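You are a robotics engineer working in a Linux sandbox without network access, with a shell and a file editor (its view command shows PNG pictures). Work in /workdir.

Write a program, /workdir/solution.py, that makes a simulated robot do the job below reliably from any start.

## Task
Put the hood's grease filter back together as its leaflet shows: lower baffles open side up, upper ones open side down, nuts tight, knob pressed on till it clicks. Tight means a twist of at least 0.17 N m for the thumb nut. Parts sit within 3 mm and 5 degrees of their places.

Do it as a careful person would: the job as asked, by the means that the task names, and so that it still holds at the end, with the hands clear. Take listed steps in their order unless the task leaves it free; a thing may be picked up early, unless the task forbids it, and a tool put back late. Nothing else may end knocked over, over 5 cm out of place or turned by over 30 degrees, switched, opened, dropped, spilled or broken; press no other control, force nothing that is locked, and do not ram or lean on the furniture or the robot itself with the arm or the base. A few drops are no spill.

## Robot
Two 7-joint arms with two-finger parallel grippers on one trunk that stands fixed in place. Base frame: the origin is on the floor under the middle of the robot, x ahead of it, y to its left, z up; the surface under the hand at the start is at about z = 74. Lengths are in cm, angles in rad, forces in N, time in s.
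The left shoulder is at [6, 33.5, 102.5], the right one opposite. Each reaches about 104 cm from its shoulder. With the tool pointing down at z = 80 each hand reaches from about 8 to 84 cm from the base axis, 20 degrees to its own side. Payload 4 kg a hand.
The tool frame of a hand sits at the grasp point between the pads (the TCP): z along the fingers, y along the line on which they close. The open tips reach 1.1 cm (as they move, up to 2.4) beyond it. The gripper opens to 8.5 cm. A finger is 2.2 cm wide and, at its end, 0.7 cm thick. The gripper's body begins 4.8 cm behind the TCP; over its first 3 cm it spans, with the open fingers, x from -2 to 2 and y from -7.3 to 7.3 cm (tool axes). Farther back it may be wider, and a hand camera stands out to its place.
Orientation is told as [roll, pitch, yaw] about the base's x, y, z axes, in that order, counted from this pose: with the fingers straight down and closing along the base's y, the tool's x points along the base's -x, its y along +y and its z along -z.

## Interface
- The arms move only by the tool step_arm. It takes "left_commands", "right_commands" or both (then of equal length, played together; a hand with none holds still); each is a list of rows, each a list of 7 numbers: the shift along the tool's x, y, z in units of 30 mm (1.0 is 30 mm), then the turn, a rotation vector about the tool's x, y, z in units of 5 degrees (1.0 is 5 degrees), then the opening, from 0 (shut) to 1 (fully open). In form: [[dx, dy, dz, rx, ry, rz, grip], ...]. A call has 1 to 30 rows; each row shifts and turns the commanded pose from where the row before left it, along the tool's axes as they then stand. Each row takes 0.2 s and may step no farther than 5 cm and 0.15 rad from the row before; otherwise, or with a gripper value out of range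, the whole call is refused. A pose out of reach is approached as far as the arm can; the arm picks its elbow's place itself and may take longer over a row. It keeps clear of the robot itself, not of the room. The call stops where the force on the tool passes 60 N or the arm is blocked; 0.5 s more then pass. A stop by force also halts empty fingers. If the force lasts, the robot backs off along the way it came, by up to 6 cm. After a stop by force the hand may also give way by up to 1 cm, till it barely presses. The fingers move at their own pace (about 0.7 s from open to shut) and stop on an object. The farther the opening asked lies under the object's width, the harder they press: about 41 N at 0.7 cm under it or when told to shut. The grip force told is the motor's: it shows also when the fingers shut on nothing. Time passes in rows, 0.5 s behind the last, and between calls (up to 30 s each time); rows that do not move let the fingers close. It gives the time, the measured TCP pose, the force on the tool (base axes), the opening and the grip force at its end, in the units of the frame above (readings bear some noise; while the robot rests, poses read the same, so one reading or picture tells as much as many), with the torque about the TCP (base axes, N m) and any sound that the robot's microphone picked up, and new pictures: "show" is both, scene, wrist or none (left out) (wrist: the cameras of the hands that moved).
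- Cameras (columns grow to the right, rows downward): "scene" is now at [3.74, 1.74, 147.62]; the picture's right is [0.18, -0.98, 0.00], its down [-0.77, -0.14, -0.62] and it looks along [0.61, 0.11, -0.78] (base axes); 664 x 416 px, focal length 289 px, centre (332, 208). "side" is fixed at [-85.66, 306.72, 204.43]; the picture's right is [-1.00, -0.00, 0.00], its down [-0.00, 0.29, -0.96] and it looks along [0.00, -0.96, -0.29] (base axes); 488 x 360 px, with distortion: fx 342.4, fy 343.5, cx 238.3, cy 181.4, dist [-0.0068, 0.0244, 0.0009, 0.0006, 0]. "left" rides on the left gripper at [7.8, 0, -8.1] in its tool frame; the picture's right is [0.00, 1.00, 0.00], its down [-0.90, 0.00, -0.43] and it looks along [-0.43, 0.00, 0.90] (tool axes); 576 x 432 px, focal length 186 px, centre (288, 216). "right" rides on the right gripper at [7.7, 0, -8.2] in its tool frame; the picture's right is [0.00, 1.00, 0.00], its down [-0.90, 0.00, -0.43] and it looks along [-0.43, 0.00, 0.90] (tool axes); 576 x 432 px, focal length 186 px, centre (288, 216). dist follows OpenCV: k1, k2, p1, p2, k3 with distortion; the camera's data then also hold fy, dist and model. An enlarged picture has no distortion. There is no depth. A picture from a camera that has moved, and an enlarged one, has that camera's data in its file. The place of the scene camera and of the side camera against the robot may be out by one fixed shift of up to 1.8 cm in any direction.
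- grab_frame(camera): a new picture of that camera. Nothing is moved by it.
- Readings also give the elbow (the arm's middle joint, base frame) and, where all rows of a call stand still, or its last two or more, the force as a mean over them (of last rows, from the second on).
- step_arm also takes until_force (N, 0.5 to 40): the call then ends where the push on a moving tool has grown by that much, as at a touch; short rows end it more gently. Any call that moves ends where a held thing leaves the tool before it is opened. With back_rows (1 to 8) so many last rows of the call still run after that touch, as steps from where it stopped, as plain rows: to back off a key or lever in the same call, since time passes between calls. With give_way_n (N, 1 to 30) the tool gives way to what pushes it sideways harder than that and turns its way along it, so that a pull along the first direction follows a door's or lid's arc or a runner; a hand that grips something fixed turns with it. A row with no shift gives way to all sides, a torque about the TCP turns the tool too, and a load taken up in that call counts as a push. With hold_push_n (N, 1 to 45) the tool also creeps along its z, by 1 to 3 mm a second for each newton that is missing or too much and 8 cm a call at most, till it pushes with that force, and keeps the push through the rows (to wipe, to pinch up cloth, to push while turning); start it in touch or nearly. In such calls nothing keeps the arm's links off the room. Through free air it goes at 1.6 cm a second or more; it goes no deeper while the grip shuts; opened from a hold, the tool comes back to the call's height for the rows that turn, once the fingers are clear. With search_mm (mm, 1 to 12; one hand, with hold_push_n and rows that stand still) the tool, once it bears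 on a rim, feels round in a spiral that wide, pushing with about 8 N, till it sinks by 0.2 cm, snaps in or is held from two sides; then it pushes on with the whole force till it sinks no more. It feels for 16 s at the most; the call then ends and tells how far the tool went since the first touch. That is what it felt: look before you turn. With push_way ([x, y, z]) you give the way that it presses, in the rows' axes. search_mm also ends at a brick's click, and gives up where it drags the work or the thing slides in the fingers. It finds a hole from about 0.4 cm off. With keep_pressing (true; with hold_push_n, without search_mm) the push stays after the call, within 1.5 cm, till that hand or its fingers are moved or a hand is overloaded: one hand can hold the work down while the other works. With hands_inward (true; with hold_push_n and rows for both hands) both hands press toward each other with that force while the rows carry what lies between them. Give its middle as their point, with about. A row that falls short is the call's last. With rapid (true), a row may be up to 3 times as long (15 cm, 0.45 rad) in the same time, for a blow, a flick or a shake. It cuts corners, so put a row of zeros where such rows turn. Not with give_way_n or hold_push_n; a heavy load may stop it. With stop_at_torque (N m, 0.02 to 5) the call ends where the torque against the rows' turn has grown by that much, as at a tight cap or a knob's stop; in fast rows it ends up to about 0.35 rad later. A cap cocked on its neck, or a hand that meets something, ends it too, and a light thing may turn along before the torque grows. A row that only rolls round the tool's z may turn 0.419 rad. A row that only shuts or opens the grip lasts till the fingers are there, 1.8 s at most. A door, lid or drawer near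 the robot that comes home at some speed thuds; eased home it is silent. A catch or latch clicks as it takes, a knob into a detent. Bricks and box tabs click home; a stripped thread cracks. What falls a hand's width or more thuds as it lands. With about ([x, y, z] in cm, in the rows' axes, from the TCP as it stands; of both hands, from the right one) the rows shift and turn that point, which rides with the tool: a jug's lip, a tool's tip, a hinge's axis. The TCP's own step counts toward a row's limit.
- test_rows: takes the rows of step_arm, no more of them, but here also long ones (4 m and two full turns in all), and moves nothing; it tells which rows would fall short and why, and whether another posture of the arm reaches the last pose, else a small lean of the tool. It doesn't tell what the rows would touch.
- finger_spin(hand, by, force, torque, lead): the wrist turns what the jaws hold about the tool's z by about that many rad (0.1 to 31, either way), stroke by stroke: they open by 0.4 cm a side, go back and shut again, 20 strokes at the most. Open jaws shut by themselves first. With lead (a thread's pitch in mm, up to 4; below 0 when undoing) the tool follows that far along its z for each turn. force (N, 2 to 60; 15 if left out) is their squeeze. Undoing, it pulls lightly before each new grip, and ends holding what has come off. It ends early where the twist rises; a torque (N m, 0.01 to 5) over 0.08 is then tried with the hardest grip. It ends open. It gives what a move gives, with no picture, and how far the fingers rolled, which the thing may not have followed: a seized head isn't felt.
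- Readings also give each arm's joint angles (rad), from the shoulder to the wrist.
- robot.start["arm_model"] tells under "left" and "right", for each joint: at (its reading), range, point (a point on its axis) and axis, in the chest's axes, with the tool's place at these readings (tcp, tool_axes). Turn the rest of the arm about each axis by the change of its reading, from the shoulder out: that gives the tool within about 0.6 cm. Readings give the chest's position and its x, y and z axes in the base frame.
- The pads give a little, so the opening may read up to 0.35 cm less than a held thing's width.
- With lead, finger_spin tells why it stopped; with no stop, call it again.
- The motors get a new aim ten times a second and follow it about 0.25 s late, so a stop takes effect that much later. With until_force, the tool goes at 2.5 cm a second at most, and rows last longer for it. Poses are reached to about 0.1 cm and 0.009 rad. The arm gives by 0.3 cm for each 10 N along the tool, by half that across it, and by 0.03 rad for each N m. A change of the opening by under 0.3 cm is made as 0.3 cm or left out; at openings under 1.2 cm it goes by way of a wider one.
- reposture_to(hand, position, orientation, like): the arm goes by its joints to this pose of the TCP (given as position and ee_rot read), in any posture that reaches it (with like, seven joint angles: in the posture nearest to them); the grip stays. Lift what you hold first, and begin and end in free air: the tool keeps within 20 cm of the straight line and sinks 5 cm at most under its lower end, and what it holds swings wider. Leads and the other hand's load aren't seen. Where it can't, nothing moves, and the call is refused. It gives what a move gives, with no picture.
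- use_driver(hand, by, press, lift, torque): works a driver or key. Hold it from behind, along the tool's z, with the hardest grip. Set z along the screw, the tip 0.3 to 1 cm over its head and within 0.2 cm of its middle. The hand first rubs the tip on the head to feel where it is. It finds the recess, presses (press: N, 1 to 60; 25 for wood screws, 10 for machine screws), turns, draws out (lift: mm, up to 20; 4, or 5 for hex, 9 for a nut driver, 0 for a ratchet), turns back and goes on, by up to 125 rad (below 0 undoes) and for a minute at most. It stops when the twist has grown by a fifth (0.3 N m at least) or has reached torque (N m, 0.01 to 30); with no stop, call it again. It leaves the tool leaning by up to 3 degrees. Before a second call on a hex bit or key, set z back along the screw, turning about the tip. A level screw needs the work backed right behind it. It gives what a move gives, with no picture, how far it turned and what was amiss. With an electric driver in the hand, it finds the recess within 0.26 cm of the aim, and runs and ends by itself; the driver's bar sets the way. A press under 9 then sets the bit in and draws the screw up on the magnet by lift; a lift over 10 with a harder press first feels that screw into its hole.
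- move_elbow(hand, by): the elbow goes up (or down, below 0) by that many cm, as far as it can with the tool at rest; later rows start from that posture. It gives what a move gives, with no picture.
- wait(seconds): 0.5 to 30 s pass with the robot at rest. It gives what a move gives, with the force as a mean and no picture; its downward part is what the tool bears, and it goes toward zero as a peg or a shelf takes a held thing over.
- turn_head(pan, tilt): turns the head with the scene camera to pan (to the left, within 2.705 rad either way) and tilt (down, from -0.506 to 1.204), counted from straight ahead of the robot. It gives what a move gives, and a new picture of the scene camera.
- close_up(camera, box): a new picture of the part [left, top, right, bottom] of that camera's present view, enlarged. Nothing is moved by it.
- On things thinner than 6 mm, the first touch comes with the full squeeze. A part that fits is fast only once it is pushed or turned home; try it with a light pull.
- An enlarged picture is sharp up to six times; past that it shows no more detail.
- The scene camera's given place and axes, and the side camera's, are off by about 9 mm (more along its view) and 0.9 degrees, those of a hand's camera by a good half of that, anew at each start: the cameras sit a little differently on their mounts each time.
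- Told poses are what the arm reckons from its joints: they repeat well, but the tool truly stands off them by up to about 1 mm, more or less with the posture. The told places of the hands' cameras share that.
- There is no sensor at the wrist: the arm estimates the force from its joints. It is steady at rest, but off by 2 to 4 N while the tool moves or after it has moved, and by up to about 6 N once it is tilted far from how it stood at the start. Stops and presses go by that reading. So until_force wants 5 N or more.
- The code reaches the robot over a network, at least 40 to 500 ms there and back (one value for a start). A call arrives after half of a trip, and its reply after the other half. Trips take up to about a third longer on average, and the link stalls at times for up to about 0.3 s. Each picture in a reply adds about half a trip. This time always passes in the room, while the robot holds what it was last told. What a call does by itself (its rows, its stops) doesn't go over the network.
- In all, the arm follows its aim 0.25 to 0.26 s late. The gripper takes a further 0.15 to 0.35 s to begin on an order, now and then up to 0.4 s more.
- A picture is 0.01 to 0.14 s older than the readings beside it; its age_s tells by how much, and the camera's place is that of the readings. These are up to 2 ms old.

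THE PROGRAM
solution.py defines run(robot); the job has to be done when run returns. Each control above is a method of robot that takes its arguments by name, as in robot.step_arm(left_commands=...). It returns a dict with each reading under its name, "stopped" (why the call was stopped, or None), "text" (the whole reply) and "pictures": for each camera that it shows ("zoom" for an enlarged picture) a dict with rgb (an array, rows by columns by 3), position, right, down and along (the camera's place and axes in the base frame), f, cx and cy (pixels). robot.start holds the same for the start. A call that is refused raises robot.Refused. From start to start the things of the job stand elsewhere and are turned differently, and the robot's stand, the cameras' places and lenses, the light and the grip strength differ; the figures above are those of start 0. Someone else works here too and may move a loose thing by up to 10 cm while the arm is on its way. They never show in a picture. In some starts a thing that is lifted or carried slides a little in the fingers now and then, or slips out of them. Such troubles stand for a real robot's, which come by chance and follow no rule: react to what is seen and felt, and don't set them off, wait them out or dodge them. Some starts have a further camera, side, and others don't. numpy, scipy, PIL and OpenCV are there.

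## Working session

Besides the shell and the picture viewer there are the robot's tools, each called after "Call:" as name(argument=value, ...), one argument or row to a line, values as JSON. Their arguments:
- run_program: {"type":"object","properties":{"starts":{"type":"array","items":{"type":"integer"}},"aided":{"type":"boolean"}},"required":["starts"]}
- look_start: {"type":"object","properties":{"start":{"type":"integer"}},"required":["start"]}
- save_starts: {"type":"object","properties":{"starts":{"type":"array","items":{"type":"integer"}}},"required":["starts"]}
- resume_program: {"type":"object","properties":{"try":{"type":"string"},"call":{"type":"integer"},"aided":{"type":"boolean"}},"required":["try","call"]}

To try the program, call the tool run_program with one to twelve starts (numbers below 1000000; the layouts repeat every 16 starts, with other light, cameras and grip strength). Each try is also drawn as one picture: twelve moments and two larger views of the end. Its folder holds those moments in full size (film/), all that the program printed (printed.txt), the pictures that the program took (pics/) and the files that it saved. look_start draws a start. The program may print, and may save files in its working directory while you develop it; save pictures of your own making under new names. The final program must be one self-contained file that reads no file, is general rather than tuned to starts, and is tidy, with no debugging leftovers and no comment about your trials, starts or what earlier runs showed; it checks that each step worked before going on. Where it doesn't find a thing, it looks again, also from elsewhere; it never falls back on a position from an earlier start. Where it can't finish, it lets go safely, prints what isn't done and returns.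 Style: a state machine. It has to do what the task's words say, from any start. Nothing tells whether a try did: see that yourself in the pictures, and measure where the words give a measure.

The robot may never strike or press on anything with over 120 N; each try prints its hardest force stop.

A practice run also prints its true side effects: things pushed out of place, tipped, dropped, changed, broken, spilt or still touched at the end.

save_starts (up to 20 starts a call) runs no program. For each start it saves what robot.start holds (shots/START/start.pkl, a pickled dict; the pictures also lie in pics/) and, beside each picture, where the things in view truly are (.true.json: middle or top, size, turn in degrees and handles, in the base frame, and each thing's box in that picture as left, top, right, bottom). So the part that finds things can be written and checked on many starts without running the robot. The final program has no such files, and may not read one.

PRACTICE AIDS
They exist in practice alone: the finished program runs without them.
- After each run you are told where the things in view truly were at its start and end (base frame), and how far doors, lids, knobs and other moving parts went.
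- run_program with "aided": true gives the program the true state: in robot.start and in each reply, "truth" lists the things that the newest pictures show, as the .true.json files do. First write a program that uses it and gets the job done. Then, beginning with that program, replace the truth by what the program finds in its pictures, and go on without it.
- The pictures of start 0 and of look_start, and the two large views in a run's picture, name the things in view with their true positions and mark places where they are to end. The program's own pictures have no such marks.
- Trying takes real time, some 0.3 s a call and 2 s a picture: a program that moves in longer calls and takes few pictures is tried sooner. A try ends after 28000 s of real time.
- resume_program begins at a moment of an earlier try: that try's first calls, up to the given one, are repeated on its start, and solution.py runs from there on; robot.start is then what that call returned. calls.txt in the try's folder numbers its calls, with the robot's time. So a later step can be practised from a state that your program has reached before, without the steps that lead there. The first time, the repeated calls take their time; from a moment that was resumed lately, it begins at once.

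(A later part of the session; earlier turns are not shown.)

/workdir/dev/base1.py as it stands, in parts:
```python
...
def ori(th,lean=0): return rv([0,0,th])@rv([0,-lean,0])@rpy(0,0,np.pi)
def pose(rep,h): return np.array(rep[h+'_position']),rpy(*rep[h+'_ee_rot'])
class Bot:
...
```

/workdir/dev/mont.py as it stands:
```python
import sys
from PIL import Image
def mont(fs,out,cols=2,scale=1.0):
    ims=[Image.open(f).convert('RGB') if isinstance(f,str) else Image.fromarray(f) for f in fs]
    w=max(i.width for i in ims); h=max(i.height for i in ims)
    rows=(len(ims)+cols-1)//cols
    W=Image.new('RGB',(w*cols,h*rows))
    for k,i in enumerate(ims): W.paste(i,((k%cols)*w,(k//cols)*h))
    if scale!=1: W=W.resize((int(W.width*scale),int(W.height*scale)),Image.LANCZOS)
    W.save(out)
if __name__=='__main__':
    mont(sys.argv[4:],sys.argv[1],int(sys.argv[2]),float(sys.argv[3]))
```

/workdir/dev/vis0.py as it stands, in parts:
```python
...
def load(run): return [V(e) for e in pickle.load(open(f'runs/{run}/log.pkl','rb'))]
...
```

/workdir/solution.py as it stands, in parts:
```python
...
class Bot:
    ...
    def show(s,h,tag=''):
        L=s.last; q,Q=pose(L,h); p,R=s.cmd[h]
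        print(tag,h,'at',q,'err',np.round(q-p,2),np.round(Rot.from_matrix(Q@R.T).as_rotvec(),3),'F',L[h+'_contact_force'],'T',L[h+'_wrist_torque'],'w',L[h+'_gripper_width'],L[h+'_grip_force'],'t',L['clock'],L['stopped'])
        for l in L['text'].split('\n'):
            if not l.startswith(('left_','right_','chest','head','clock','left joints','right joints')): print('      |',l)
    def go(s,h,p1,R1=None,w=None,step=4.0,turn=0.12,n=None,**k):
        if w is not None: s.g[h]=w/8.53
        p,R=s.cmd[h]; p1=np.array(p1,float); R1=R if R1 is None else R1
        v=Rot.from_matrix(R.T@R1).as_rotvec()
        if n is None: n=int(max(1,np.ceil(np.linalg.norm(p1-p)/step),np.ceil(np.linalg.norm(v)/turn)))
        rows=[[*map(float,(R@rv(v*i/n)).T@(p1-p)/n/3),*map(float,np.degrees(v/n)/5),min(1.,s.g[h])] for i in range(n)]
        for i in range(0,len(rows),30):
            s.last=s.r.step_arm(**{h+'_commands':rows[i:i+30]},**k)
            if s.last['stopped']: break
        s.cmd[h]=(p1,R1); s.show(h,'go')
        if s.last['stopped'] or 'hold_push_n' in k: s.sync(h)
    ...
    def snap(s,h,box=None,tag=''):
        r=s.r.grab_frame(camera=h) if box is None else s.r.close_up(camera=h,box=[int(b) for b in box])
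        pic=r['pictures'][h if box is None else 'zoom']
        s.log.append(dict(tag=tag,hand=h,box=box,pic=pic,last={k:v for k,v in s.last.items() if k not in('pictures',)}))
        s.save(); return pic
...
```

View /workdir/pics/a.png

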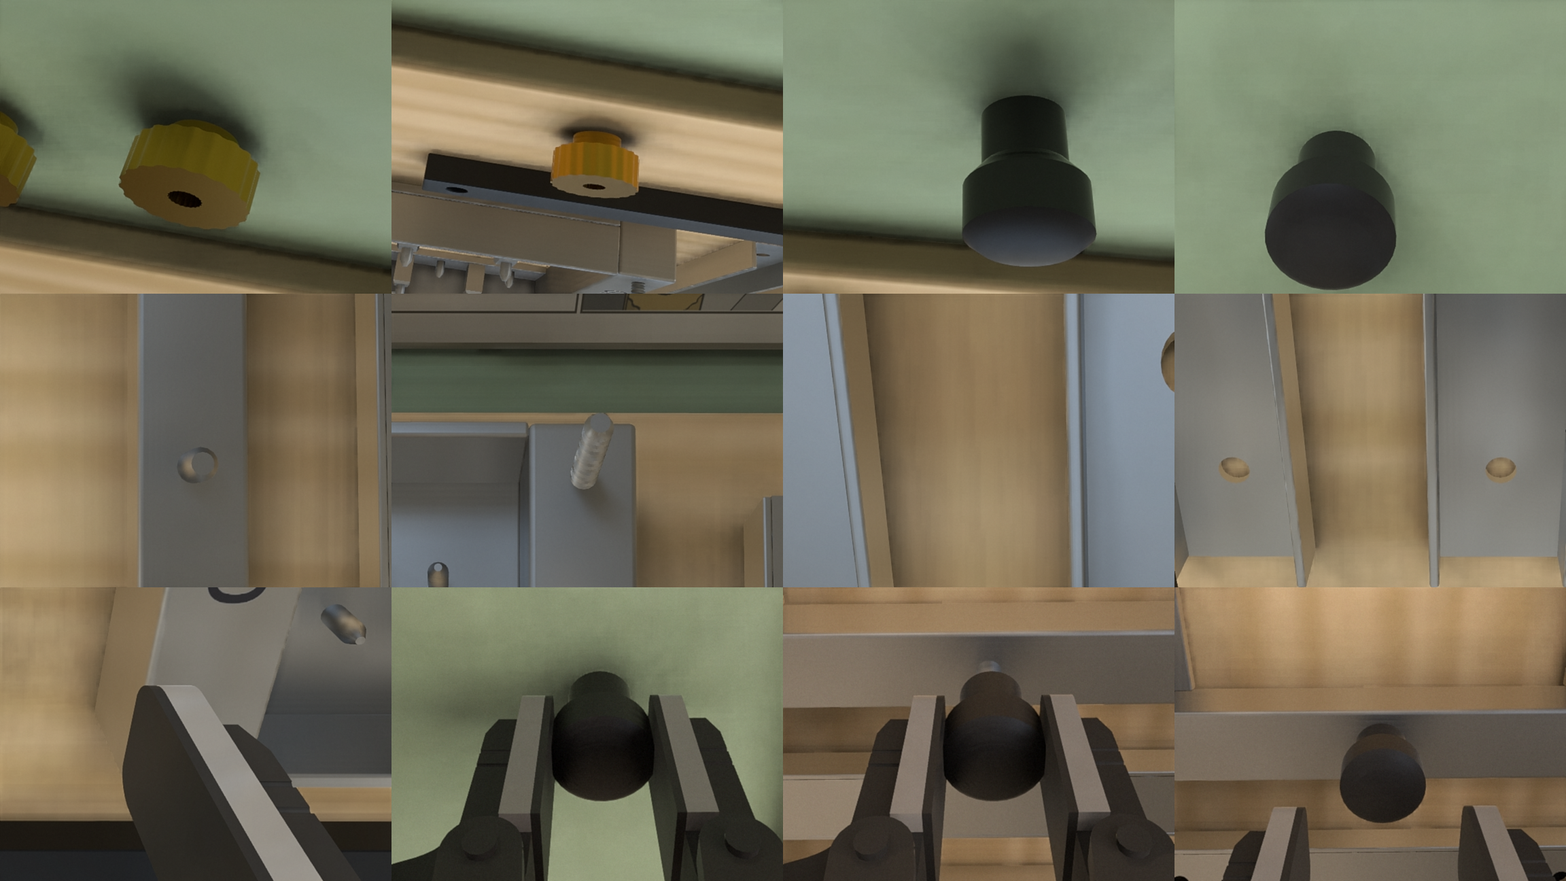

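```bash
mkdir -p /workdir/src && cd /workdir && cat > src/a_geometry.py <<'E'
"""Puts the hood's grease filter back together as its leaflet shows.

The parts are found with the hand cameras, by fitting edge models to the pictures. The far studs
lie beyond the reach of an upright hand, so the loose frame is drawn nearer for the work and pushed
back afterwards. Lengths are in cm, angles in rad, forces in N; poses are 4 x 4 matrices.
"""
import itertools
from dataclasses import dataclass

import cv2
import numpy as np
from numpy.linalg import inv, norm
from scipy.spatial.transform import Rotation

SIDES = (-1, 1)
UP = np.array([0.0, 0.0, 1.0])


# ------------------------------------------------------------------ poses

def turn(vector):
    return Rotation.from_rotvec(vector).as_matrix()


def turn_vector(axes):
    return Rotation.from_matrix(axes[:3, :3]).as_rotvec()


def pose(position=(0, 0, 0), axes=np.eye(3)):
    matrix = np.eye(4)
    matrix[:3, :3], matrix[:3, 3] = axes, position
    return matrix


def level(position, yaw=0.0):
    return pose(position, turn(yaw * UP))


def nudge(step):
    """The pose made of a shift (first three numbers) and a rotation vector (last three)."""
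    return pose(step[:3], turn(step[3:]))


def placed(matrix, points):
    return np.asarray(points) @ matrix[:3, :3].T + matrix[:3, 3]


def raised(matrix, height):
    return pose(height * UP) @ matrix


def yaw_of(matrix):
    return np.arctan2(matrix[1, 0], matrix[0, 0])


def tilt_of(matrix):
    return np.arccos(np.clip(matrix[2, 2], -1, 1))


def wrapped(angle, period=2 * np.pi):
    return (angle + period / 2) % period - period / 2


# ------------------------------------------------------------------ shapes

class Shape:
    """A union of boxes (x0, x1, y0, y1, z0, z1) and upright rods (x, y, radius, z0, z1).

    Holes (x, y, radius, z) only add their rims to the edges that a camera can see.
    """

    def __init__(self, boxes=(), rods=(), holes=()):
        self.boxes = np.sort(np.reshape(boxes, (-1, 3, 2)), axis=2)
        self.rods = np.reshape(rods, (-1, 5))
        rims = [self._ring(x, y, radius, z) for x, y, radius, *ends in rods for z in ends]
        edges = np.concatenate([*self._box_edges(), *rims])
        points, _, first, second = edges.transpose(1, 0, 2)
        filled = sum(self.contains(points + 0.01 * (a * first + b * second)).astype(int)
                     for a in SIDES for b in SIDES)
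        edges = np.concatenate([edges[filled % 2 == 1], *(self._ring(*hole) for hole in holes)])
        self.points, self.tangents = edges[:, 0], edges[:, 1]
        self.radius = norm(self.points, axis=1).max()

    def _box_edges(self):
        axes = np.eye(3)
        for box, (i, j, k) in itertools.product(self.boxes, ((0, 1, 2), (1, 2, 0), (2, 0, 1))):
            length = box[i, 1] - box[i, 0]
            count = int(np.clip(length / 0.25, 1, 28))
            for a, b in itertools.product(box[j], box[k]):
                along = box[i, 0] + length * (np.arange(count) + 0.5) / count
                points = np.outer(along, axes[i]) + a * axes[j] + b * axes[k]
                yield np.stack(np.broadcast_arrays(points, axes[i], axes[j], axes[k]), axis=1)

    @staticmethod
    def _ring(x, y, radius, z):
        angles = np.linspace(0, 2 * np.pi, int(6 + 36 * radius), endpoint=False)
        outward = np.stack([np.cos(angles), np.sin(angles), 0 * angles], axis=1)
        parts = [x, y, z] + radius * outward, np.cross(UP, outward), outward, UP
        return np.stack(np.broadcast_arrays(*parts), axis=1)

    def edges(self, eye):
        """Points and tangents of the edges, with the rods' outlines as they show from the eye."""
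        points, tangents = [self.points], [self.tangents]
        for x, y, radius, low, high in self.rods:
            bearing = np.arctan2(eye[1] - y, eye[0] - x)
            half = np.arccos(radius / max(np.hypot(eye[0] - x, eye[1] - y), radius))
            heights = np.arange(low + 0.1, high - 0.05, 0.15)
            for angle in (bearing - half, bearing + half):
                foot = [x + radius * np.cos(angle), y + radius * np.sin(angle), 0]
                points.append(foot + np.outer(heights, UP))
                tangents.append(np.tile(UP, (len(heights), 1)))
        return np.concatenate(points), np.concatenate(tangents)

    def distance(self, points):
        """Signed distance of each point from the shape."""
        points = np.asarray(points)[:, None]
        beyond_boxes = np.maximum(self.boxes[..., 0] - points, points - self.boxes[..., 1])
        radial = norm(points[..., :2] - self.rods[:, :2], axis=2) - self.rods[:, 2]
        axial = np.maximum(self.rods[:, 3] - points[..., 2], points[..., 2] - self.rods[:, 4])
        beyond = np.concatenate([beyond_boxes, np.stack([radial, axial, np.minimum(axial, 0)], 2)], 1)
        outside = norm(np.maximum(beyond, 0), axis=2)
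        return np.where(outside > 0, outside, beyond.max(axis=2)).min(axis=1)

    def contains(self, points):
        return self.distance(points) <= 0

    def hides(self, points, eye, skin=0.02):
        """Which of the points the shape hides from the eye."""
        points = points[:, None]
        way = eye - points + 1e-9
        ends = (self.boxes[..., 0] + skin - points) / way, (self.boxes[..., 1] - skin - points) / way
        enter, leave = np.minimum(*ends).max(axis=2), np.maximum(*ends).min(axis=2)
        offset, flat = points[..., :2] - self.rods[:, :2], way[..., :2]
        speed = (flat ** 2).sum(axis=2)
        middle = -(offset * flat).sum(axis=2) / speed
        slack = middle ** 2 - ((offset ** 2).sum(axis=2) - (self.rods[:, 2] - skin) ** 2) / speed
        half = np.sqrt(np.maximum(slack, 0))
        ends = [(z - points[..., 2]) / way[..., 2] for z in (self.rods[:, 3] + skin, self.rods[:, 4] - skin)]
        enter = np.hstack([enter, np.maximum(middle - half, np.minimum(*ends))])
        leave = np.hstack([leave, np.minimum(middle + half, np.maximum(*ends))])
        return ((enter < leave) & (leave > 0) & (enter < 1)).any(axis=1)


@dataclass(eq=False)
class Thing:
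    shape: Shape
    pose: np.ndarray

    @property
    def position(self):
        return self.pose[:3, 3]

    def points(self):
        return placed(self.pose, self.shape.points)

    def distance(self, points):
        return self.shape.distance(placed(inv(self.pose), points))


E
cat > src/b_parts.py <<'E'
# Every part has its origin under its middle as it lies in the filter, and its length along x.
# The frame's x runs along the baffles.
TABLE_Z, BOARD_Z = 74.0, 75.2
RIM_Z, LEDGE_Z, POST_Z, STUD_Z = 2.25, 0.45, 1.95, 4.0
PIN_X, PITCH = 7.2, 4.2
STUD_X, STUD_Y = 8.85, 11.6
LOWER_ROWS = PITCH * np.array([-2, 2, -1, 0, 1])
UPPER_ROWS = PITCH * np.array([1.5, 0.5, -0.5, -1.5])

FRAME = Shape(
    boxes=[(-10.1, 10.1, 10.5 * s, 12.8 * s, 0, RIM_Z) for s in SIDES]
    + [(9.8 * s, 10.1 * s, -10.5, 10.5, 0, RIM_Z) for s in SIDES]
    + [(6.2 * s, 9.8 * s, -10.5, 10.5, 0, LEDGE_Z) for s in SIDES]
    + [(6.4 * s, 8.0 * s, y - 0.5, y + 0.5, LEDGE_Z, POST_Z) for s in SIDES for y in UPPER_ROWS],
    rods=[(PIN_X * s, y, 0.25, LEDGE_Z, 1.2) for s in SIDES for y in LOWER_ROWS]
    + [(PIN_X * s, y, 0.25, POST_Z, 2.65) for s in SIDES for y in UPPER_ROWS]
    + [(STUD_X * s, STUD_Y * t, 0.3, RIM_Z, STUD_Z - 0.1) for s in SIDES for t in SIDES])
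KNOB_PIN = Shape(rods=[(0, 0, 0.4, 0, 0.8), (0, 0, 0.24, 0.8, 1.05)])
FLANGES = [(-9.5, 9.5, 1.35 * s, 1.5 * s, 0, 1.2) for s in SIDES]
LOWER = Shape(boxes=FLANGES + [(-9.5, 9.5, -1.35, 1.35, 0, 0.15)],
              holes=[(PIN_X * s, 0, 0.325, 0.15) for s in SIDES])
UPPER = Shape(boxes=FLANGES + [(-9.5, 9.5, -1.35, 1.35, 1.05, 1.2)],
              holes=[(PIN_X * s, 0, 0.325, 1.2) for s in SIDES])
BAR = Shape(boxes=[(-12.8, 12.8, -0.9, 0.9, 0, 0.9)], holes=[(STUD_Y * s, 0, 0.4, 0.9) for s in SIDES])
NUT = Shape(rods=[(0, 0, 0.7, 0, 0.5), (0, 0, 1.22, 0.5, 1.4)], holes=[(0, 0, 0.325, z) for z in (0, 1.4)])
KNOB = Shape(rods=[(0, 0, 0.8, 0, 1.6), (0, 0, 1.15, 1.6, 2.45)])


def tip_length(opening):
    """How far the fingertips reach beyond the TCP at this opening."""
    return np.sqrt(5.75 ** 2 - (opening / 2 - 0.55) ** 2) - 3.3


def gripper_shape(opening):
    inner, tip = opening / 2, tip_length(opening)
    boxes = [(-2, 2, -7.3, 7.3, -8, -4.8), (-4, 4, -4.5, 4.5, -20, -7.8), (4, 10, -4.8, 4.8, -12, -8.6)]
    for s in SIDES:
        boxes += [(-1.1, 1.1, s * inner, s * (inner + 0.7), tip - 3.8, tip),
                  (-0.9, 0.9, s * (inner + 0.7), s * (inner + 1.1), tip - 2, tip - 1),
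                  (-1.1, 1.1, s * (inner + 0.7), s * (inner + 1.9), tip - 4, tip - 2),
                  (-2, 2, s * inner / 2, s * (inner + 3), -4.8, tip - 3.6),
                  (-1.5, 1.5, s * inner, s * (inner + 4.5), -4.8, tip - 5.2)]
    return Shape(boxes)


E
cat > src/c_vision.py <<'E'
# ------------------------------------------------------------------ fitting shapes to pictures

DIRECTIONS = 8
EDGE_CONTRAST = 4.0


class View:
    """A hand camera's picture, with the camera's pose and the gripper that stands in front of it."""

    def __init__(self, picture, mount_error, gripper):
        axes = np.stack([picture[name] for name in ("right", "down", "along")], axis=1)
        self.told = pose(picture["position"], Rotation.from_matrix(axes).as_matrix())
        self.camera = self.told @ mount_error
        self.gripper = gripper
        self.focal = picture["f"]
        self.centre = np.array([picture["cx"], picture["cy"]]) - 0.5
        self.rgb = np.asarray(picture["rgb"])
        self.size = np.array(self.rgb.shape[1::-1])
        self.image = cv2.GaussianBlur(16 * np.sqrt(self.rgb.astype(np.float32) + 4), (0, 0), 0.7)

    def pixels(self, points):
        """Pixels of points that are given in the camera's axes."""
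        return self.centre + self.focal * points[..., :2] / np.maximum(points[..., 2:], 0.1)

    def project(self, points):
        return self.pixels(placed(inv(self.camera), points))

    def sees(self, points, things=()):
        pixels = self.project(points)
        seen = ((pixels > 3) & (pixels < self.size - 4)).all(axis=1)
        for thing in (self.gripper, *things):
            inward = inv(thing.pose)
            seen[seen] = ~thing.shape.hides(placed(inward, points[seen]), placed(inward, self.camera[:3, 3]))
        return seen

    def visible_edges(self, thing, others):
        points, tangents = thing.shape.edges(placed(inv(thing.pose), self.camera[:3, 3]))
        seen = self.sees(placed(thing.pose, points), [thing, *others])
        return points[seen], tangents[seen]

    def trace(self, to_camera, points, tangents):
        """Pixels of edge points, and the edges' normals there."""
        pixels = self.pixels(placed(to_camera, points))
        along = self.pixels(placed(to_camera, points + 0.01 * tangents)) - pixels
        return pixels, along[:, ::-1] * [1, -1] / (norm(along, axis=1, keepdims=True) + 1e-12)

    def edge_distances(self):
        """For each direction, how far every pixel is from an edge that faces that way."""
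        slopes = np.stack([cv2.Sobel(self.image, cv2.CV_32F, *order) for order in ((1, 0), (0, 1))])
        strongest = (slopes ** 2).sum(axis=0).argmax(axis=2)
        dx, dy = np.take_along_axis(slopes, strongest[None, ..., None], axis=3)[..., 0]
        edges = cv2.Canny(dx.astype(np.int16), dy.astype(np.int16), 5 * EDGE_CONTRAST, 10 * EDGE_CONTRAST,
                          L2gradient=True) > 0
        facing = np.arctan2(dy, dx) * DIRECTIONS / np.pi
        masks = (edges & (abs(wrapped(facing - k, DIRECTIONS)) < 1) for k in range(DIRECTIONS))
        return np.stack([cv2.distanceTransform(np.uint8(~mask), cv2.DIST_L2, 3) for mask in masks])

    def nearest_edges(self, pixels, normals, width):
        """Offset and contrast of the likeliest edge along each normal, within about this many pixels."""
        offsets = np.arange(-np.ceil(2.5 * width) - 1, np.ceil(2.5 * width) + 1.1, 0.5)
        across = pixels[:, None] + normals[:, None] * offsets[:, None]
        along = normals[:, None, ::-1] * [1, -1]
        profile = np.mean([cv2.remap(self.image, np.float32(across + k * along), None, cv2.INTER_LINEAR,
                                     borderMode=cv2.BORDER_REPLICATE) for k in range(-2, 3)], axis=0)
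        slope = norm(profile[:, 2:] - profile[:, :-2], axis=2)
        before, here, after = slope[:, :-2], slope[:, 1:-1], slope[:, 2:]
        contrast = np.where((here >= before) & (here > after), here, 0)
        peak = offsets[2:-2] + 0.25 * (before - after) / np.minimum(before - 2 * here + after, -1e-6)
        best = (np.sqrt(contrast) * np.exp(-0.5 * (offsets[2:-2] / width) ** 2)).argmax(axis=1)
        rows = np.arange(len(best))
        return np.clip(peak[rows, best], offsets[0], offsets[-1]), contrast[rows, best]

    def scale(self, thing):
        """Pixels for a cm at the thing."""
        return self.focal / max(placed(inv(self.camera), thing.position)[2], 5.0)


def search(thing, view, spread, others):
    """The pose within about twice the spread (shift and turn in its own axes) that suits the edges best."""
    random = np.random.default_rng(0)
    points, tangents = view.visible_edges(thing, others)
    if len(points) < 10:
        return thing.pose
    chosen = random.permutation(len(points))[:250]
    points, tangents = points[chosen], tangents[chosen]
    to_camera = inv(view.camera) @ thing.pose
    distances = view.edge_distances()
    reach = view.scale(thing) * max(spread[:3].max(), spread[3:].max() * thing.shape.radius)
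    steps = random.uniform(-2, 2, (4000, 6)) * np.where(np.arange(4000) % 4, 1, 0.3)[:, None]
    for fineness in (0.2, 0.1, 0.05, 0.025, 0.012):
        turns = (to_camera[:3, :3] @ turn(steps[:, 3:] * spread[3:])).transpose(0, 2, 1).astype(np.float32)
        shifts = placed(to_camera, steps[:, :3] * spread[:3]).astype(np.float32)
        spots, ways = np.float32(points) @ turns + shifts[:, None], np.float32(tangents) @ turns
        ways = ways[..., :2] * spots[..., 2:] - spots[..., :2] * ways[..., 2:]
        facing = np.rint(np.arctan2(-ways[..., 0], ways[..., 1]) * (DIRECTIONS / np.pi)).astype(int) % DIRECTIONS
        pixels = np.clip(np.rint(view.pixels(spots)), 0, view.size - 1).astype(int)
        misses = distances[facing, pixels[..., 1], pixels[..., 0]] / max(fineness * reach, 1.2)
        scores = (1 / (1 + misses ** 2)).mean(axis=1) - 0.003 * (steps ** 2)[:, spread > 0].sum(axis=1)
        best = steps[np.argsort(-scores)[:40]]
        steps = np.concatenate([best, np.repeat(best, 25, axis=0) + random.normal(0, fineness, (1000, 6))])
    return thing.pose @ nudge(best[0] * spread)


def refine(thing, views, others, to_camera, start, spread, widths):
    """Robust least squares: the numbers for which the edges, put by to_camera(numbers, view), lie on the
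    pictures' edges. The numbers are expected within the spread of zero. Also gives the share of edges found."""
    edges = [(view, *view.visible_edges(thing, others)) for view in views]
    edges = [entry for entry in edges if len(entry[1]) >= 10]
    numbers, found = np.array(start, float), 0.0
    for width in widths if edges else ():
        slopes, misses, weights, hits = [], [], [], []
        for view, points, tangents in edges:
            unit = max(1.0, 0.04 * view.scale(thing))
            pixels, normals = view.trace(to_camera(numbers, view), points, tangents)
            offsets, contrast = view.nearest_edges(pixels, normals, width * unit)
            moved = [view.pixels(placed(to_camera(numbers + 1e-3 * step, view), points))
                     for step in np.diag(spread)]
            slopes.append(1e3 * ((moved - pixels) * normals).sum(axis=2).T / unit)
            misses.append(offsets / unit)
            weights.append(np.clip(contrast / (2 * EDGE_CONTRAST), 0, 1) ** 2)
            hits.append((abs(offsets) < 1.2 * unit) & (contrast > EDGE_CONTRAST))
        slopes, misses, weights = map(np.concatenate, (slopes, misses, weights))
        step, astray = np.zeros(len(spread)), numbers / np.maximum(spread, 1e-9)
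        for _ in range(4):
            weighted = slopes.T * weights / (1 + ((misses - slopes @ step) / (0.4 * width)) ** 2)
            step = np.linalg.solve(weighted @ slopes + np.eye(len(step)), weighted @ misses - astray)
        numbers, found = numbers + step * spread, np.concatenate(hits).mean()
    return numbers, found


def fit(thing, view, spread, others):
    """The thing as the picture shows it, near where it is expected, and the share of its edges found."""
    spread = np.array(spread, float)
    others = [other for other in others if other is not thing]
    rough = Thing(thing.shape, search(thing, view, spread, others))
    offset = inv(thing.pose) @ rough.pose
    expected = inv(view.camera) @ thing.pose
    step, found = refine(rough, [view], others, lambda numbers, _: expected @ nudge(numbers),
                         np.r_[offset[:3, 3], turn_vector(offset)], spread, (2, 1.5, 1.2, 1, 1))
    return Thing(thing.shape, thing.pose @ nudge(step)), found


E
cat > dev/lib.py <<'E'
import sys, glob, pickle, types, os
sys.path.insert(0,'/workdir/dev')
from mont import mont
import numpy as np, cv2
np.set_printoptions(precision=3,suppress=True,linewidth=170)
def source(): return ''.join(open(f).read() for f in sorted(glob.glob('/workdir/src/*.py')))
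def module():
    m=types.ModuleType('sol'); sys.modules['sol']=m
    open('/tmp/sol_src.py','w').write(source())
    exec(compile(source(),'/tmp/sol_src.py','exec'),m.__dict__); return m
S=module()
from scipy.spatial.transform import Rotation as Rot
def tool(last,h): return S.pose(last[h+'_position'],Rot.from_euler('xyz',last[h+'_ee_rot']).as_matrix()@np.diag([-1.,1,-1]))
def old(run,fix=np.zeros(6)):
    out=[]
    for e in pickle.load(open(f'/workdir/runs/{run}_start3/log.pkl','rb')):
        h=e['hand']; v=S.View(e['pic'],S.nudge(np.array(fix)),S.Thing(S.gripper_shape(e['last'][h+'_gripper_width']),tool(e['last'],h))); v.e=e; out.append(v)
    return out
def draw(v,things,others=(),k=1.5,cols=((255,0,0),(0,255,255),(255,255,0),(255,0,255))):
    im=cv2.resize(v.rgb,None,fx=k,fy=k,interpolation=cv2.INTER_CUBIC)
    for j,t in enumerate(things):
        oth=[o for o in list(others)+list(things) if o is not t]
        if t is v.gripper: P=t.points()
        else: P=S.placed(t.pose,v.visible_edges(t,oth)[0])
        for q in v.project(P):
            if abs(q).max()<5000: cv2.circle(im,tuple(np.round(((q+.5)*k-.5)*16).astype(int).tolist()),13,cols[j%len(cols)],-1,cv2.LINE_AA,4)
    return im
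def six(T): return np.r_[T[:3,3],S.turn_vector(T)]
E
cat > dev/t1.py <<'E'
from lib import *
import time
fix=[0.11,-0.39,0.226,0.001,-0.0075,-0.0005]
vs=old('005',fix); F=S.Thing(S.FRAME,S.level([70.5,1.5,75.2]))
print(len(S.FRAME.points),len(S.LOWER.points),len(S.NUT.points))
ims=[]
for i in range(0,17):
    v=vs[i]; t=time.time()
    g=S.Thing(S.FRAME,F.pose@S.nudge(np.array([1.3,-1.5,0,0,0,0.05])))
    f,q=S.fit(g,v,[1,1,0.07,.003,.003,.05],[])
    print(i,round(v.focal),six(f.pose),round(q,2),round(time.time()-t,2))
    if i in(1,8): ims.append(draw(v,[f,v.gripper]))
v=old('007',fix)[1]; b,q=S.fit(S.Thing(S.BAR,S.level([56.2,16,75.2],np.pi/2)),v,[1,.5,0,0,0,.05],[]); print(six(b.pose),q); ims.append(draw(v,[b,v.gripper]))
v=old('007',fix)[0]; b,q=S.fit(S.Thing(S.LOWER,S.level([70.5,19.5,75.2],0.05)),v,[1,1,0,0,0,.05],[]); print(six(b.pose),q); ims.append(draw(v,[b,v.gripper]))
mont(ims,'pics/a.png',2,0.9)
E
python3 dev/t1.py
```

```text
1916 334 194
0 186 [70.513  1.52  75.152 -0.001 -0.001  0.001] 0.79 0.68
1 356 [70.488  1.504 75.223 -0.001 -0.001  0.001] 0.78 0.56
2 186 [70.504  1.55  75.192  0.    -0.     0.   ] 0.77 0.56
3 356 [70.505  1.555 75.215  0.    -0.001  0.   ] 0.8 0.38
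4 186 [70.496  1.549 75.219  0.001 -0.     0.001] 0.83 0.33
5 356 [70.471  1.563 75.234  0.    -0.002 -0.   ] 0.76 0.33
6 186 [70.482  1.543 75.19  -0.    -0.001  0.001] 0.8 0.33
7 356 [70.487  1.552 75.215  0.    -0.002  0.001] 0.8 0.32
8 186 [70.453  1.525 75.187 -0.     0.     0.   ] 0.76 0.31
9 356 [70.45   1.517 75.225 -0.    -0.001  0.   ] 0.81 0.31
10 186 [70.493  1.481 75.198 -0.    -0.001  0.002] 0.76 0.3
11 356 [70.484  1.485 75.203  0.    -0.001  0.001] 0.8 0.4
12 186 [70.465  1.519 75.249  0.001 -0.002  0.001] 0.82 0.3
13 356 [70.462  1.52  75.259  0.    -0.001 -0.   ] 0.81 0.28
14 186 [70.496  1.532 75.194  0.001 -0.002  0.   ] 0.8 0.27
15 356 [70.477  1.54  75.209  0.002 -0.003  0.001] 0.77 0.27
16 186 [70.48   1.527 75.218  0.001  0.002  0.001] 0.77 0.26
[56.127 16.483 75.2    0.     0.     1.573] 0.8771929824561403
[70.11  19.034 75.2    0.     0.     0.002] 0.8584070796460177
```

View /workdir/pics/a.png

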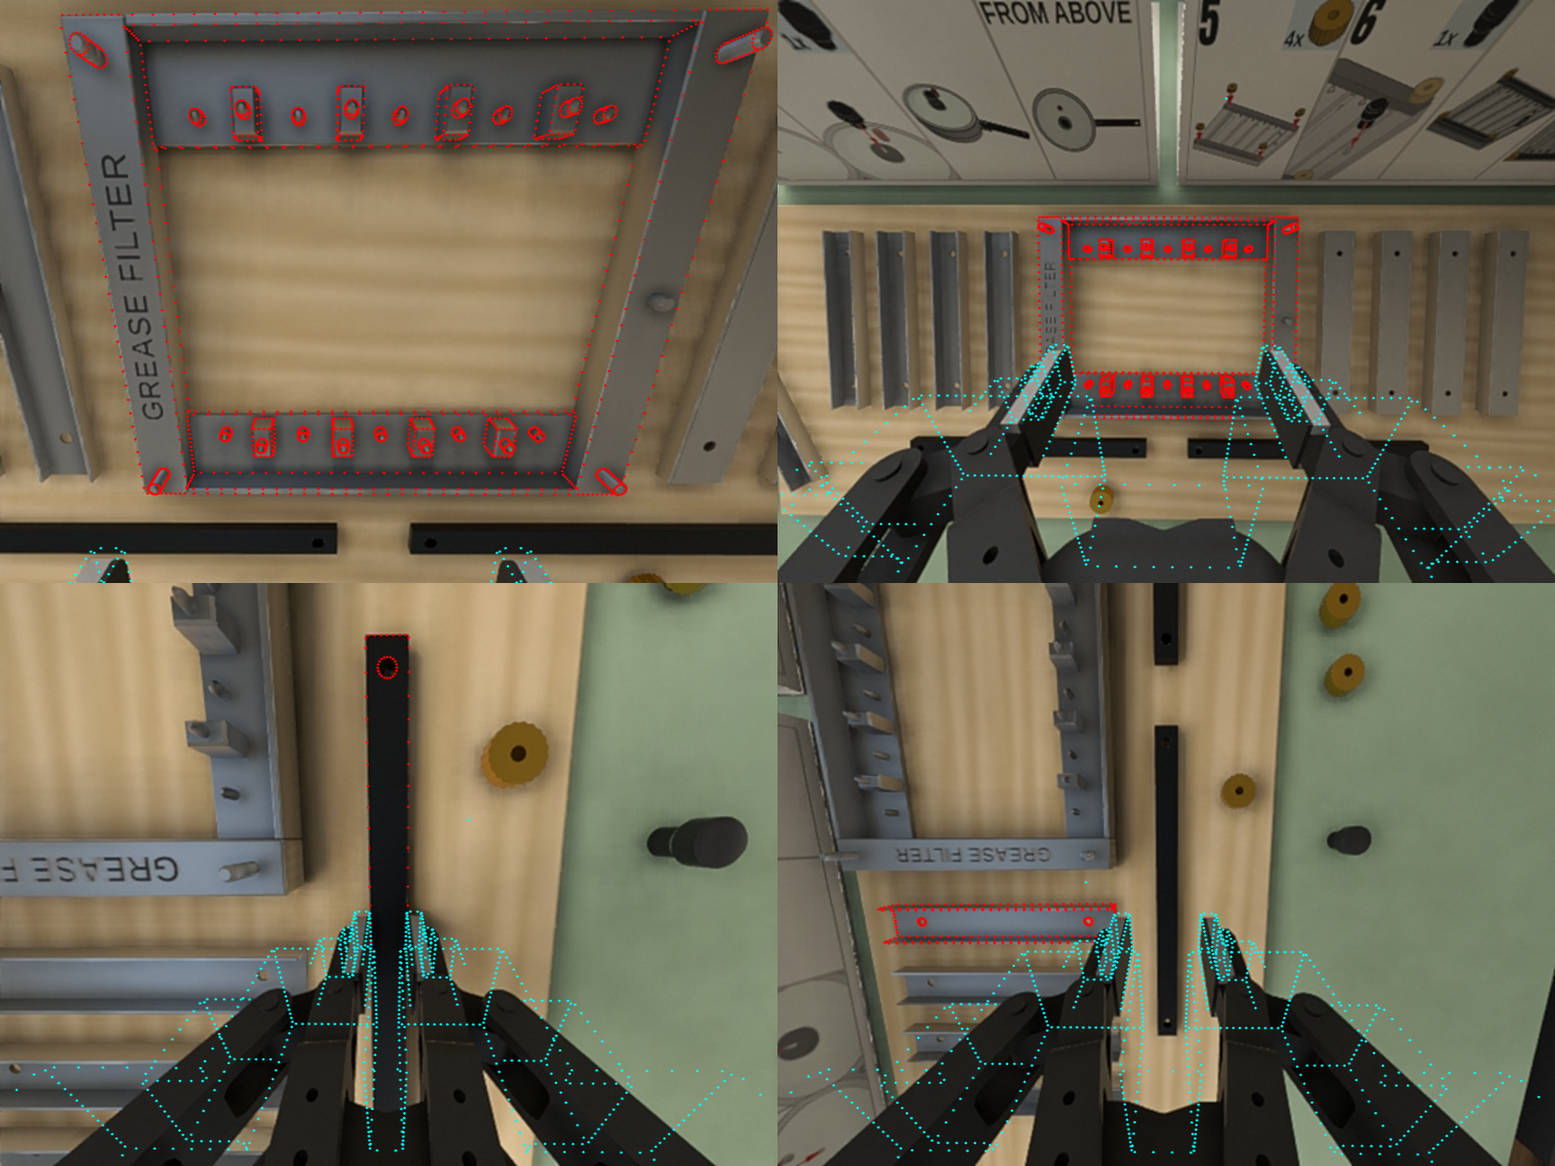

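```bash
cd /workdir && cat >> src/c_vision.py <<'E'
def calibrate(frame, views, others):
    """The error of the camera's mount and the frame's pose, from views of the frame at several headings."""
    spread = np.r_[[0.5] * 3, [0.01] * 3, 1, 1, 0.05, 0.002, 0.002, 0.03, ([0.03] * 3 + [0.001] * 3) * len(views)]
    start = np.zeros(len(spread))
    for k, view in enumerate(views):
        seen, _ = fit(frame, view, (0.6, 0.6, 0.4, 0.01, 0.01, 0.015), others)
        view.camera = frame.pose @ inv(seen.pose) @ view.camera
        offset = inv(view.told) @ view.camera
        start[12 + 6 * k:18 + 6 * k] = np.r_[offset[:3, 3], turn_vector(offset)]

    def to_camera(numbers, view):
        posture = numbers[12 + 6 * views.index(view):][:6]
        return inv(view.told @ nudge(numbers[:6] + posture)) @ frame.pose @ nudge(numbers[6:12])

    numbers, found = refine(frame, views, others, to_camera, start, spread, (2, 2, 1.5, 1, 1))
    worst_posture = abs(numbers[12:].reshape(-1, 6)[:, :3]).max()
    return nudge(numbers[:6]), frame.pose @ nudge(numbers[6:12]), found > 0.5 and worst_posture < 0.2


E
cat > src/e_arm.py <<'E'
# ------------------------------------------------------------------ the arms

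FULL_OPENING = 8.53
TIP = 2.4
DOWNWARD = np.diag([1.0, -1.0, -1.0])


class Trouble(Exception):
    """A step did not go as expected; the state machine looks again and goes on from there."""


def hand_pose(tips, heading, lean=0.0):
    """The TCP's pose with the fingertips here, the camera toward the heading and the fingers leaning that way."""
    return pose(tips, turn(heading * UP) @ turn([0, -lean, 0]) @ DOWNWARD) @ pose([0, 0, -TIP])


def tips_of(tool):
    return placed(tool, [0, 0, TIP])


def swing_and_heading(tool):
    """The tool's lean from straight down as a rotation vector, and its heading once that lean is undone."""
    axis = np.cross(-UP, tool[:3, 2])
    swing = axis / max(norm(axis), 1e-9) * np.arccos(np.clip(-tool[2, 2], -1, 1))
    return swing, yaw_of(turn(-swing) @ tool[:3, :3])


class Arm:
    """One arm: it keeps track of the commanded pose and turns target poses into rows."""

    REACH, WRIST_LENGTH, ROLL_RANGE, ELBOW_ROOM = 72.5, 31.0, 2.5, 42.0

    def __init__(self, robot, name):
        self.robot, self.name = robot, name
        self.side = 1 if name == "left" else -1
        self.shoulder = np.array([6, 33.5 * self.side, 102.5])
        self.reply = robot.start
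        self.aim, self.opening = self.tool, min(self.width, FULL_OPENING)
        self.mount_error = np.eye(4)
        self.camera_mount = inv(self.tool) @ View(robot.start["pictures"][name], np.eye(4), None).told

    def reading(self, name):
        return self.reply[f"{self.name}_{name}"]

    @property
    def tool(self):
        axes = Rotation.from_euler("xyz", self.reading("ee_rot")).as_matrix() @ np.diag([-1, 1, -1])
        return pose(self.reading("position"), axes)

    @property
    def width(self):
        return self.reading("gripper_width")

    def bearing(self, tool):
        return np.arctan2(tool[1, 3] - self.shoulder[1], tool[0, 3] - self.shoulder[0])

    def roll(self, tool):
        """The heading against the arm's own direction, which is about what the last joint takes."""
        return wrapped(swing_and_heading(tool)[1] - self.bearing(tool))

    def reaches(self, tool):
        wrist = placed(tool, [0, 0, -self.WRIST_LENGTH])
        return 32 < norm(wrist - self.shoulder) < self.REACH and abs(self.roll(tool)) < self.ROLL_RANGE

    def path(self, start, end, stride):
        """Poses from start to end, with the tips on a straight line and the roll kept off its limit."""
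        swings = [swing_and_heading(tool)[0] for tool in (start, end)]
        headings = [self.bearing(tool) + self.roll(tool) for tool in (start, end)]
        angle = abs(headings[1] - headings[0]) + norm(swings[1] - swings[0])
        count = int(max(norm(tips_of(end) - tips_of(start)) / stride, angle / 0.12)) + 1
        ends = [np.r_[tips_of(tool), swing, heading] for tool, swing, heading in zip((start, end), swings, headings)]
        return [pose(at[:3], turn(at[3:6])) @ hand_pose((0, 0, 0), at[6])
                for at in np.linspace(*ends, count + 1)[1:]]

    def rows(self, poses):
        steps = [inv(a) @ b for a, b in zip([self.aim, *poses], poses)]
        return [[*map(float, step[:3, 3] / 3), *map(float, np.degrees(turn_vector(step)) / 5),
                 float(self.opening / FULL_OPENING)] for step in steps]

    def play(self, poses, **options):
        """Runs the rows through these poses. Tells whether they ended at a touch that was asked for."""
        self.reply = self.robot.step_arm(**{f"{self.name}_commands": self.rows(poses)}, **options)
        stopped = self.reply["stopped"]
        self.aim = self.tool if stopped or "hold_push_n" in options else poses[-1]
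        if stopped and "as much as was asked" not in stopped and "search_mm" not in options:
            raise Trouble(stopped)
        if norm(self.tool[:3, 3] - self.aim[:3, 3]) > 0.8:
            self.aim = self.tool
            raise Trouble(f"the {self.name} arm fell short of its aim")
        return bool(stopped)

    def move(self, *targets, stride=3.5, settle=False, **options):
        poses = [at for a, b in zip([self.aim, *targets], targets) for at in self.path(a, b, stride)]
        poses += poses[-1:] * (4 if settle else 0)
        for part in np.array_split(poses, -(-len(poses) // (30 if options else 16))):
            if self.play(list(part), **options):
                return True
            if self.side * self.reading("elbow")[1] > self.ELBOW_ROOM and self.tool[2, 3] > BOARD_Z + 8:
                self.raise_elbow()
        return False

    def set_opening(self, opening):
        self.opening = opening
        self.play([self.aim])

    def raise_elbow(self):
        self.reply = self.robot.move_elbow(hand=self.name, by=15)

    def look(self, points=None):
        """A picture from the hand's camera, enlarged to these points if there are any."""
        if points is None:
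            picture = self.robot.grab_frame(camera=self.name)["pictures"][self.name]
        else:
            picture = self.robot.close_up(camera=self.name, box=self.box_round(points))["pictures"]["zoom"]
        return View(picture, self.mount_error, Thing(gripper_shape(self.width), self.tool))

    def box_round(self, points):
        whole = View(self.robot.start["pictures"][self.name], np.eye(4), None)
        whole.camera = self.tool @ self.camera_mount @ self.mount_error
        pixels = np.clip(whole.project(points), 0, whole.size)
        low, high = pixels.min(axis=0), pixels.max(axis=0)
        size = whole.size * np.clip(1.1 * ((high - low) / whole.size).max(), 0.2, 1)
        corner = np.clip((low + high - size) / 2, 0, whole.size - size)
        return [int(round(value)) for value in (*corner, *(corner + size))]


E
cat > dev/hooks.py <<'E'


# ---- development hooks
import pickle as _pickle, time as _time, traceback as _tb
_LOG = dict(views=[], fits=[], notes=[])
def _name(shape):
    return next((k for k, v in globals().items() if v is shape), '?')
def _six(T): return np.round(np.r_[T[:3, 3], turn_vector(T)], 3).tolist()
_look = Arm.look
def _look2(self, *a, **k):
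    v = _look(self, *a, **k); v.id = len(_LOG['views'])
    _LOG['views'].append(dict(png=cv2.imencode('.png', v.rgb)[1], told=v.told, fix=self.mount_error.copy(), f=v.focal, c=v.centre + .5, tool=self.tool,
        width=self.width, hand=self.name, clock=self.reply['clock'], call=_REC.n, truth=_REC.truth))
    return v
Arm.look = _look2
_fit = fit
def fit(thing, view, spread, others, *a, **k):
    others = [o for o in others if o is not thing]
    r, q = _fit(thing, view, spread, others, *a, **k)
    _LOG['fits'].append(dict(view=getattr(view, 'id', None), camera=view.camera.copy(), shape=_name(thing.shape), prior=thing.pose.copy(), spread=list(spread), others=[(_name(o.shape), o.pose.copy()) for o in others], result=r.pose.copy(), q=q))
    print(f"    fit#{len(_LOG['fits'])-1} v{getattr(view,'id',None)} {_name(thing.shape)} q={q:.2f} at {_six(r.pose)} d={_six(inv(thing.pose) @ r.pose)}")
    return r, q
class _Rec:
    def __init__(s, r): s.r = r; s.start = r.start; s.Refused = r.Refused; s.n = 0; s.truth = None
    def __getattr__(s, name):
        def call(**k):
            rep = getattr(s.r, name)(**k); s.n += 1
            if 'truth' in rep: s.truth = rep['truth']
            if name in ('grab_frame', 'close_up'): return rep
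            if name == 'test_rows': print(f'  [{s.n}] test', rep['text'][:300].replace('\n', ' | ')); return rep
            h = k.get('hand') or ('left' if 'left_commands' in k else 'right')
            opts = {a: b for a, b in k.items() if not a.endswith('commands') and a != 'hand'}
            extra = [l for l in rep['text'].split('\n') if not l.startswith(('left_', 'right_', 'chest', 'head', 'clock', 'left joints', 'right joints'))]
            print(f"  [{s.n}] t={rep['clock']} {h[0]} {name[:6]} n={len(k.get(h + '_commands', []))} {opts or ''} p={rep[h + '_position']} r={rep[h + '_ee_rot']} F={rep[h + '_contact_force']} w={rep[h + '_gripper_width']} g={rep[h + '_grip_force']} ey={rep[h + '_elbow'][1]} j7={rep[h + '_joint angles'][6]}", ' | '.join(extra))
            return rep
        return call
_run = run
def run(robot):
    global _REC
    _REC = _Rec(robot); t = _time.time()
    try: _run(_REC)
    except Exception: print('CRASH', _tb.format_exc())
    finally:
        _pickle.dump(_LOG, open('log.pkl', 'wb')); print('real time', round(_time.time() - t), 'cpu', round(_time.process_time()))
E
cat > dev/build.py <<'E'
import sys,glob
parts=sorted(glob.glob('/workdir/src/*.py'))
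a=sys.argv[1:]
if a and a[0]=='clean': text=''.join(open(f).read() for f in parts)
else:
    text=''.join(open(f).read() for f in parts)+''.join('\n\n'+open(f).read() for f in a)+open('/workdir/dev/hooks.py').read()
compile(text,'solution.py','exec'); open('/workdir/solution.py','w').write(text); print(len(text.split('\n')),'lines')
E
cat > dev/x1.py <<'E'
def run(robot):
    arms = [Arm(robot, n) for n in ('left', 'right')]
    L, R = arms
    for a in arms: a.raise_elbow()
    park = lambda a: a.move(hand_pose((35, 37 * a.side, 104), 0))
    park(R)
    L.move(hand_pose((64, 8, 101), 0, 0.25), settle=True)
    v = L.look()
    frame, q = fit(Thing(FRAME, level((72, 1, BOARD_Z))), v, (4, 4, 0, 0, 0, 0.06), [])
    for a in arms:
        views = []
        for heading, lean in ((0, 0.4), (1.3 * a.side, 0.1), (-1.3 * a.side, 0.3), (0, 0.0)):
            aim = frame.position + [0, 0, 0]
            T = hand_pose((0, 0, 0), heading, lean)
            cam = T @ a.camera_mount
            sight = cam[:3, :3] @ [0, -0.33, 1]; sight /= norm(sight)
            T = pose(aim - 25 * sight - cam[:3, 3]) @ T
            print('reach', a.reaches(T), norm(placed(T, [0, 0, -31]) - a.shoulder))
            while not a.reaches(T): T = pose((a.shoulder - T[:3, 3]) * [0.02, 0.02, 0]) @ T
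            a.move(T, settle=True)
            views.append(a.look(frame.points()))
        a.mount_error, frame.pose, ok = calibrate(frame, views, [])
        print('CAL', a.name, _six(a.mount_error), _six(frame.pose), ok)
        F = frame.position
        for x, y, lean in ((-6, 28, 0.25), (-27, 22, 0.05), (-25, 0, 0.05)):
            a.move(hand_pose((F[0] + x, F[1] + y * a.side, 101), 0, lean), settle=True); a.look()
        if a is R:
            for x, y, lean in ((46, -12, 1.0), (46, -12, 0.6), (40, -12, -0.45), (95, -12, 0)):
                robot.test_rows(right_commands=a.rows(a.path(a.aim, hand_pose((x, y, 76), 0, lean), 4.5)))
            for i in range(8):
                a.move(pose([0.025, 0.015, 0]) @ a.aim, settle=True); print(np.round(a.aim[:3, 3], 3))
        park(a)
E
python3 dev/build.py dev/x1.py
```

```text
570 lines
```

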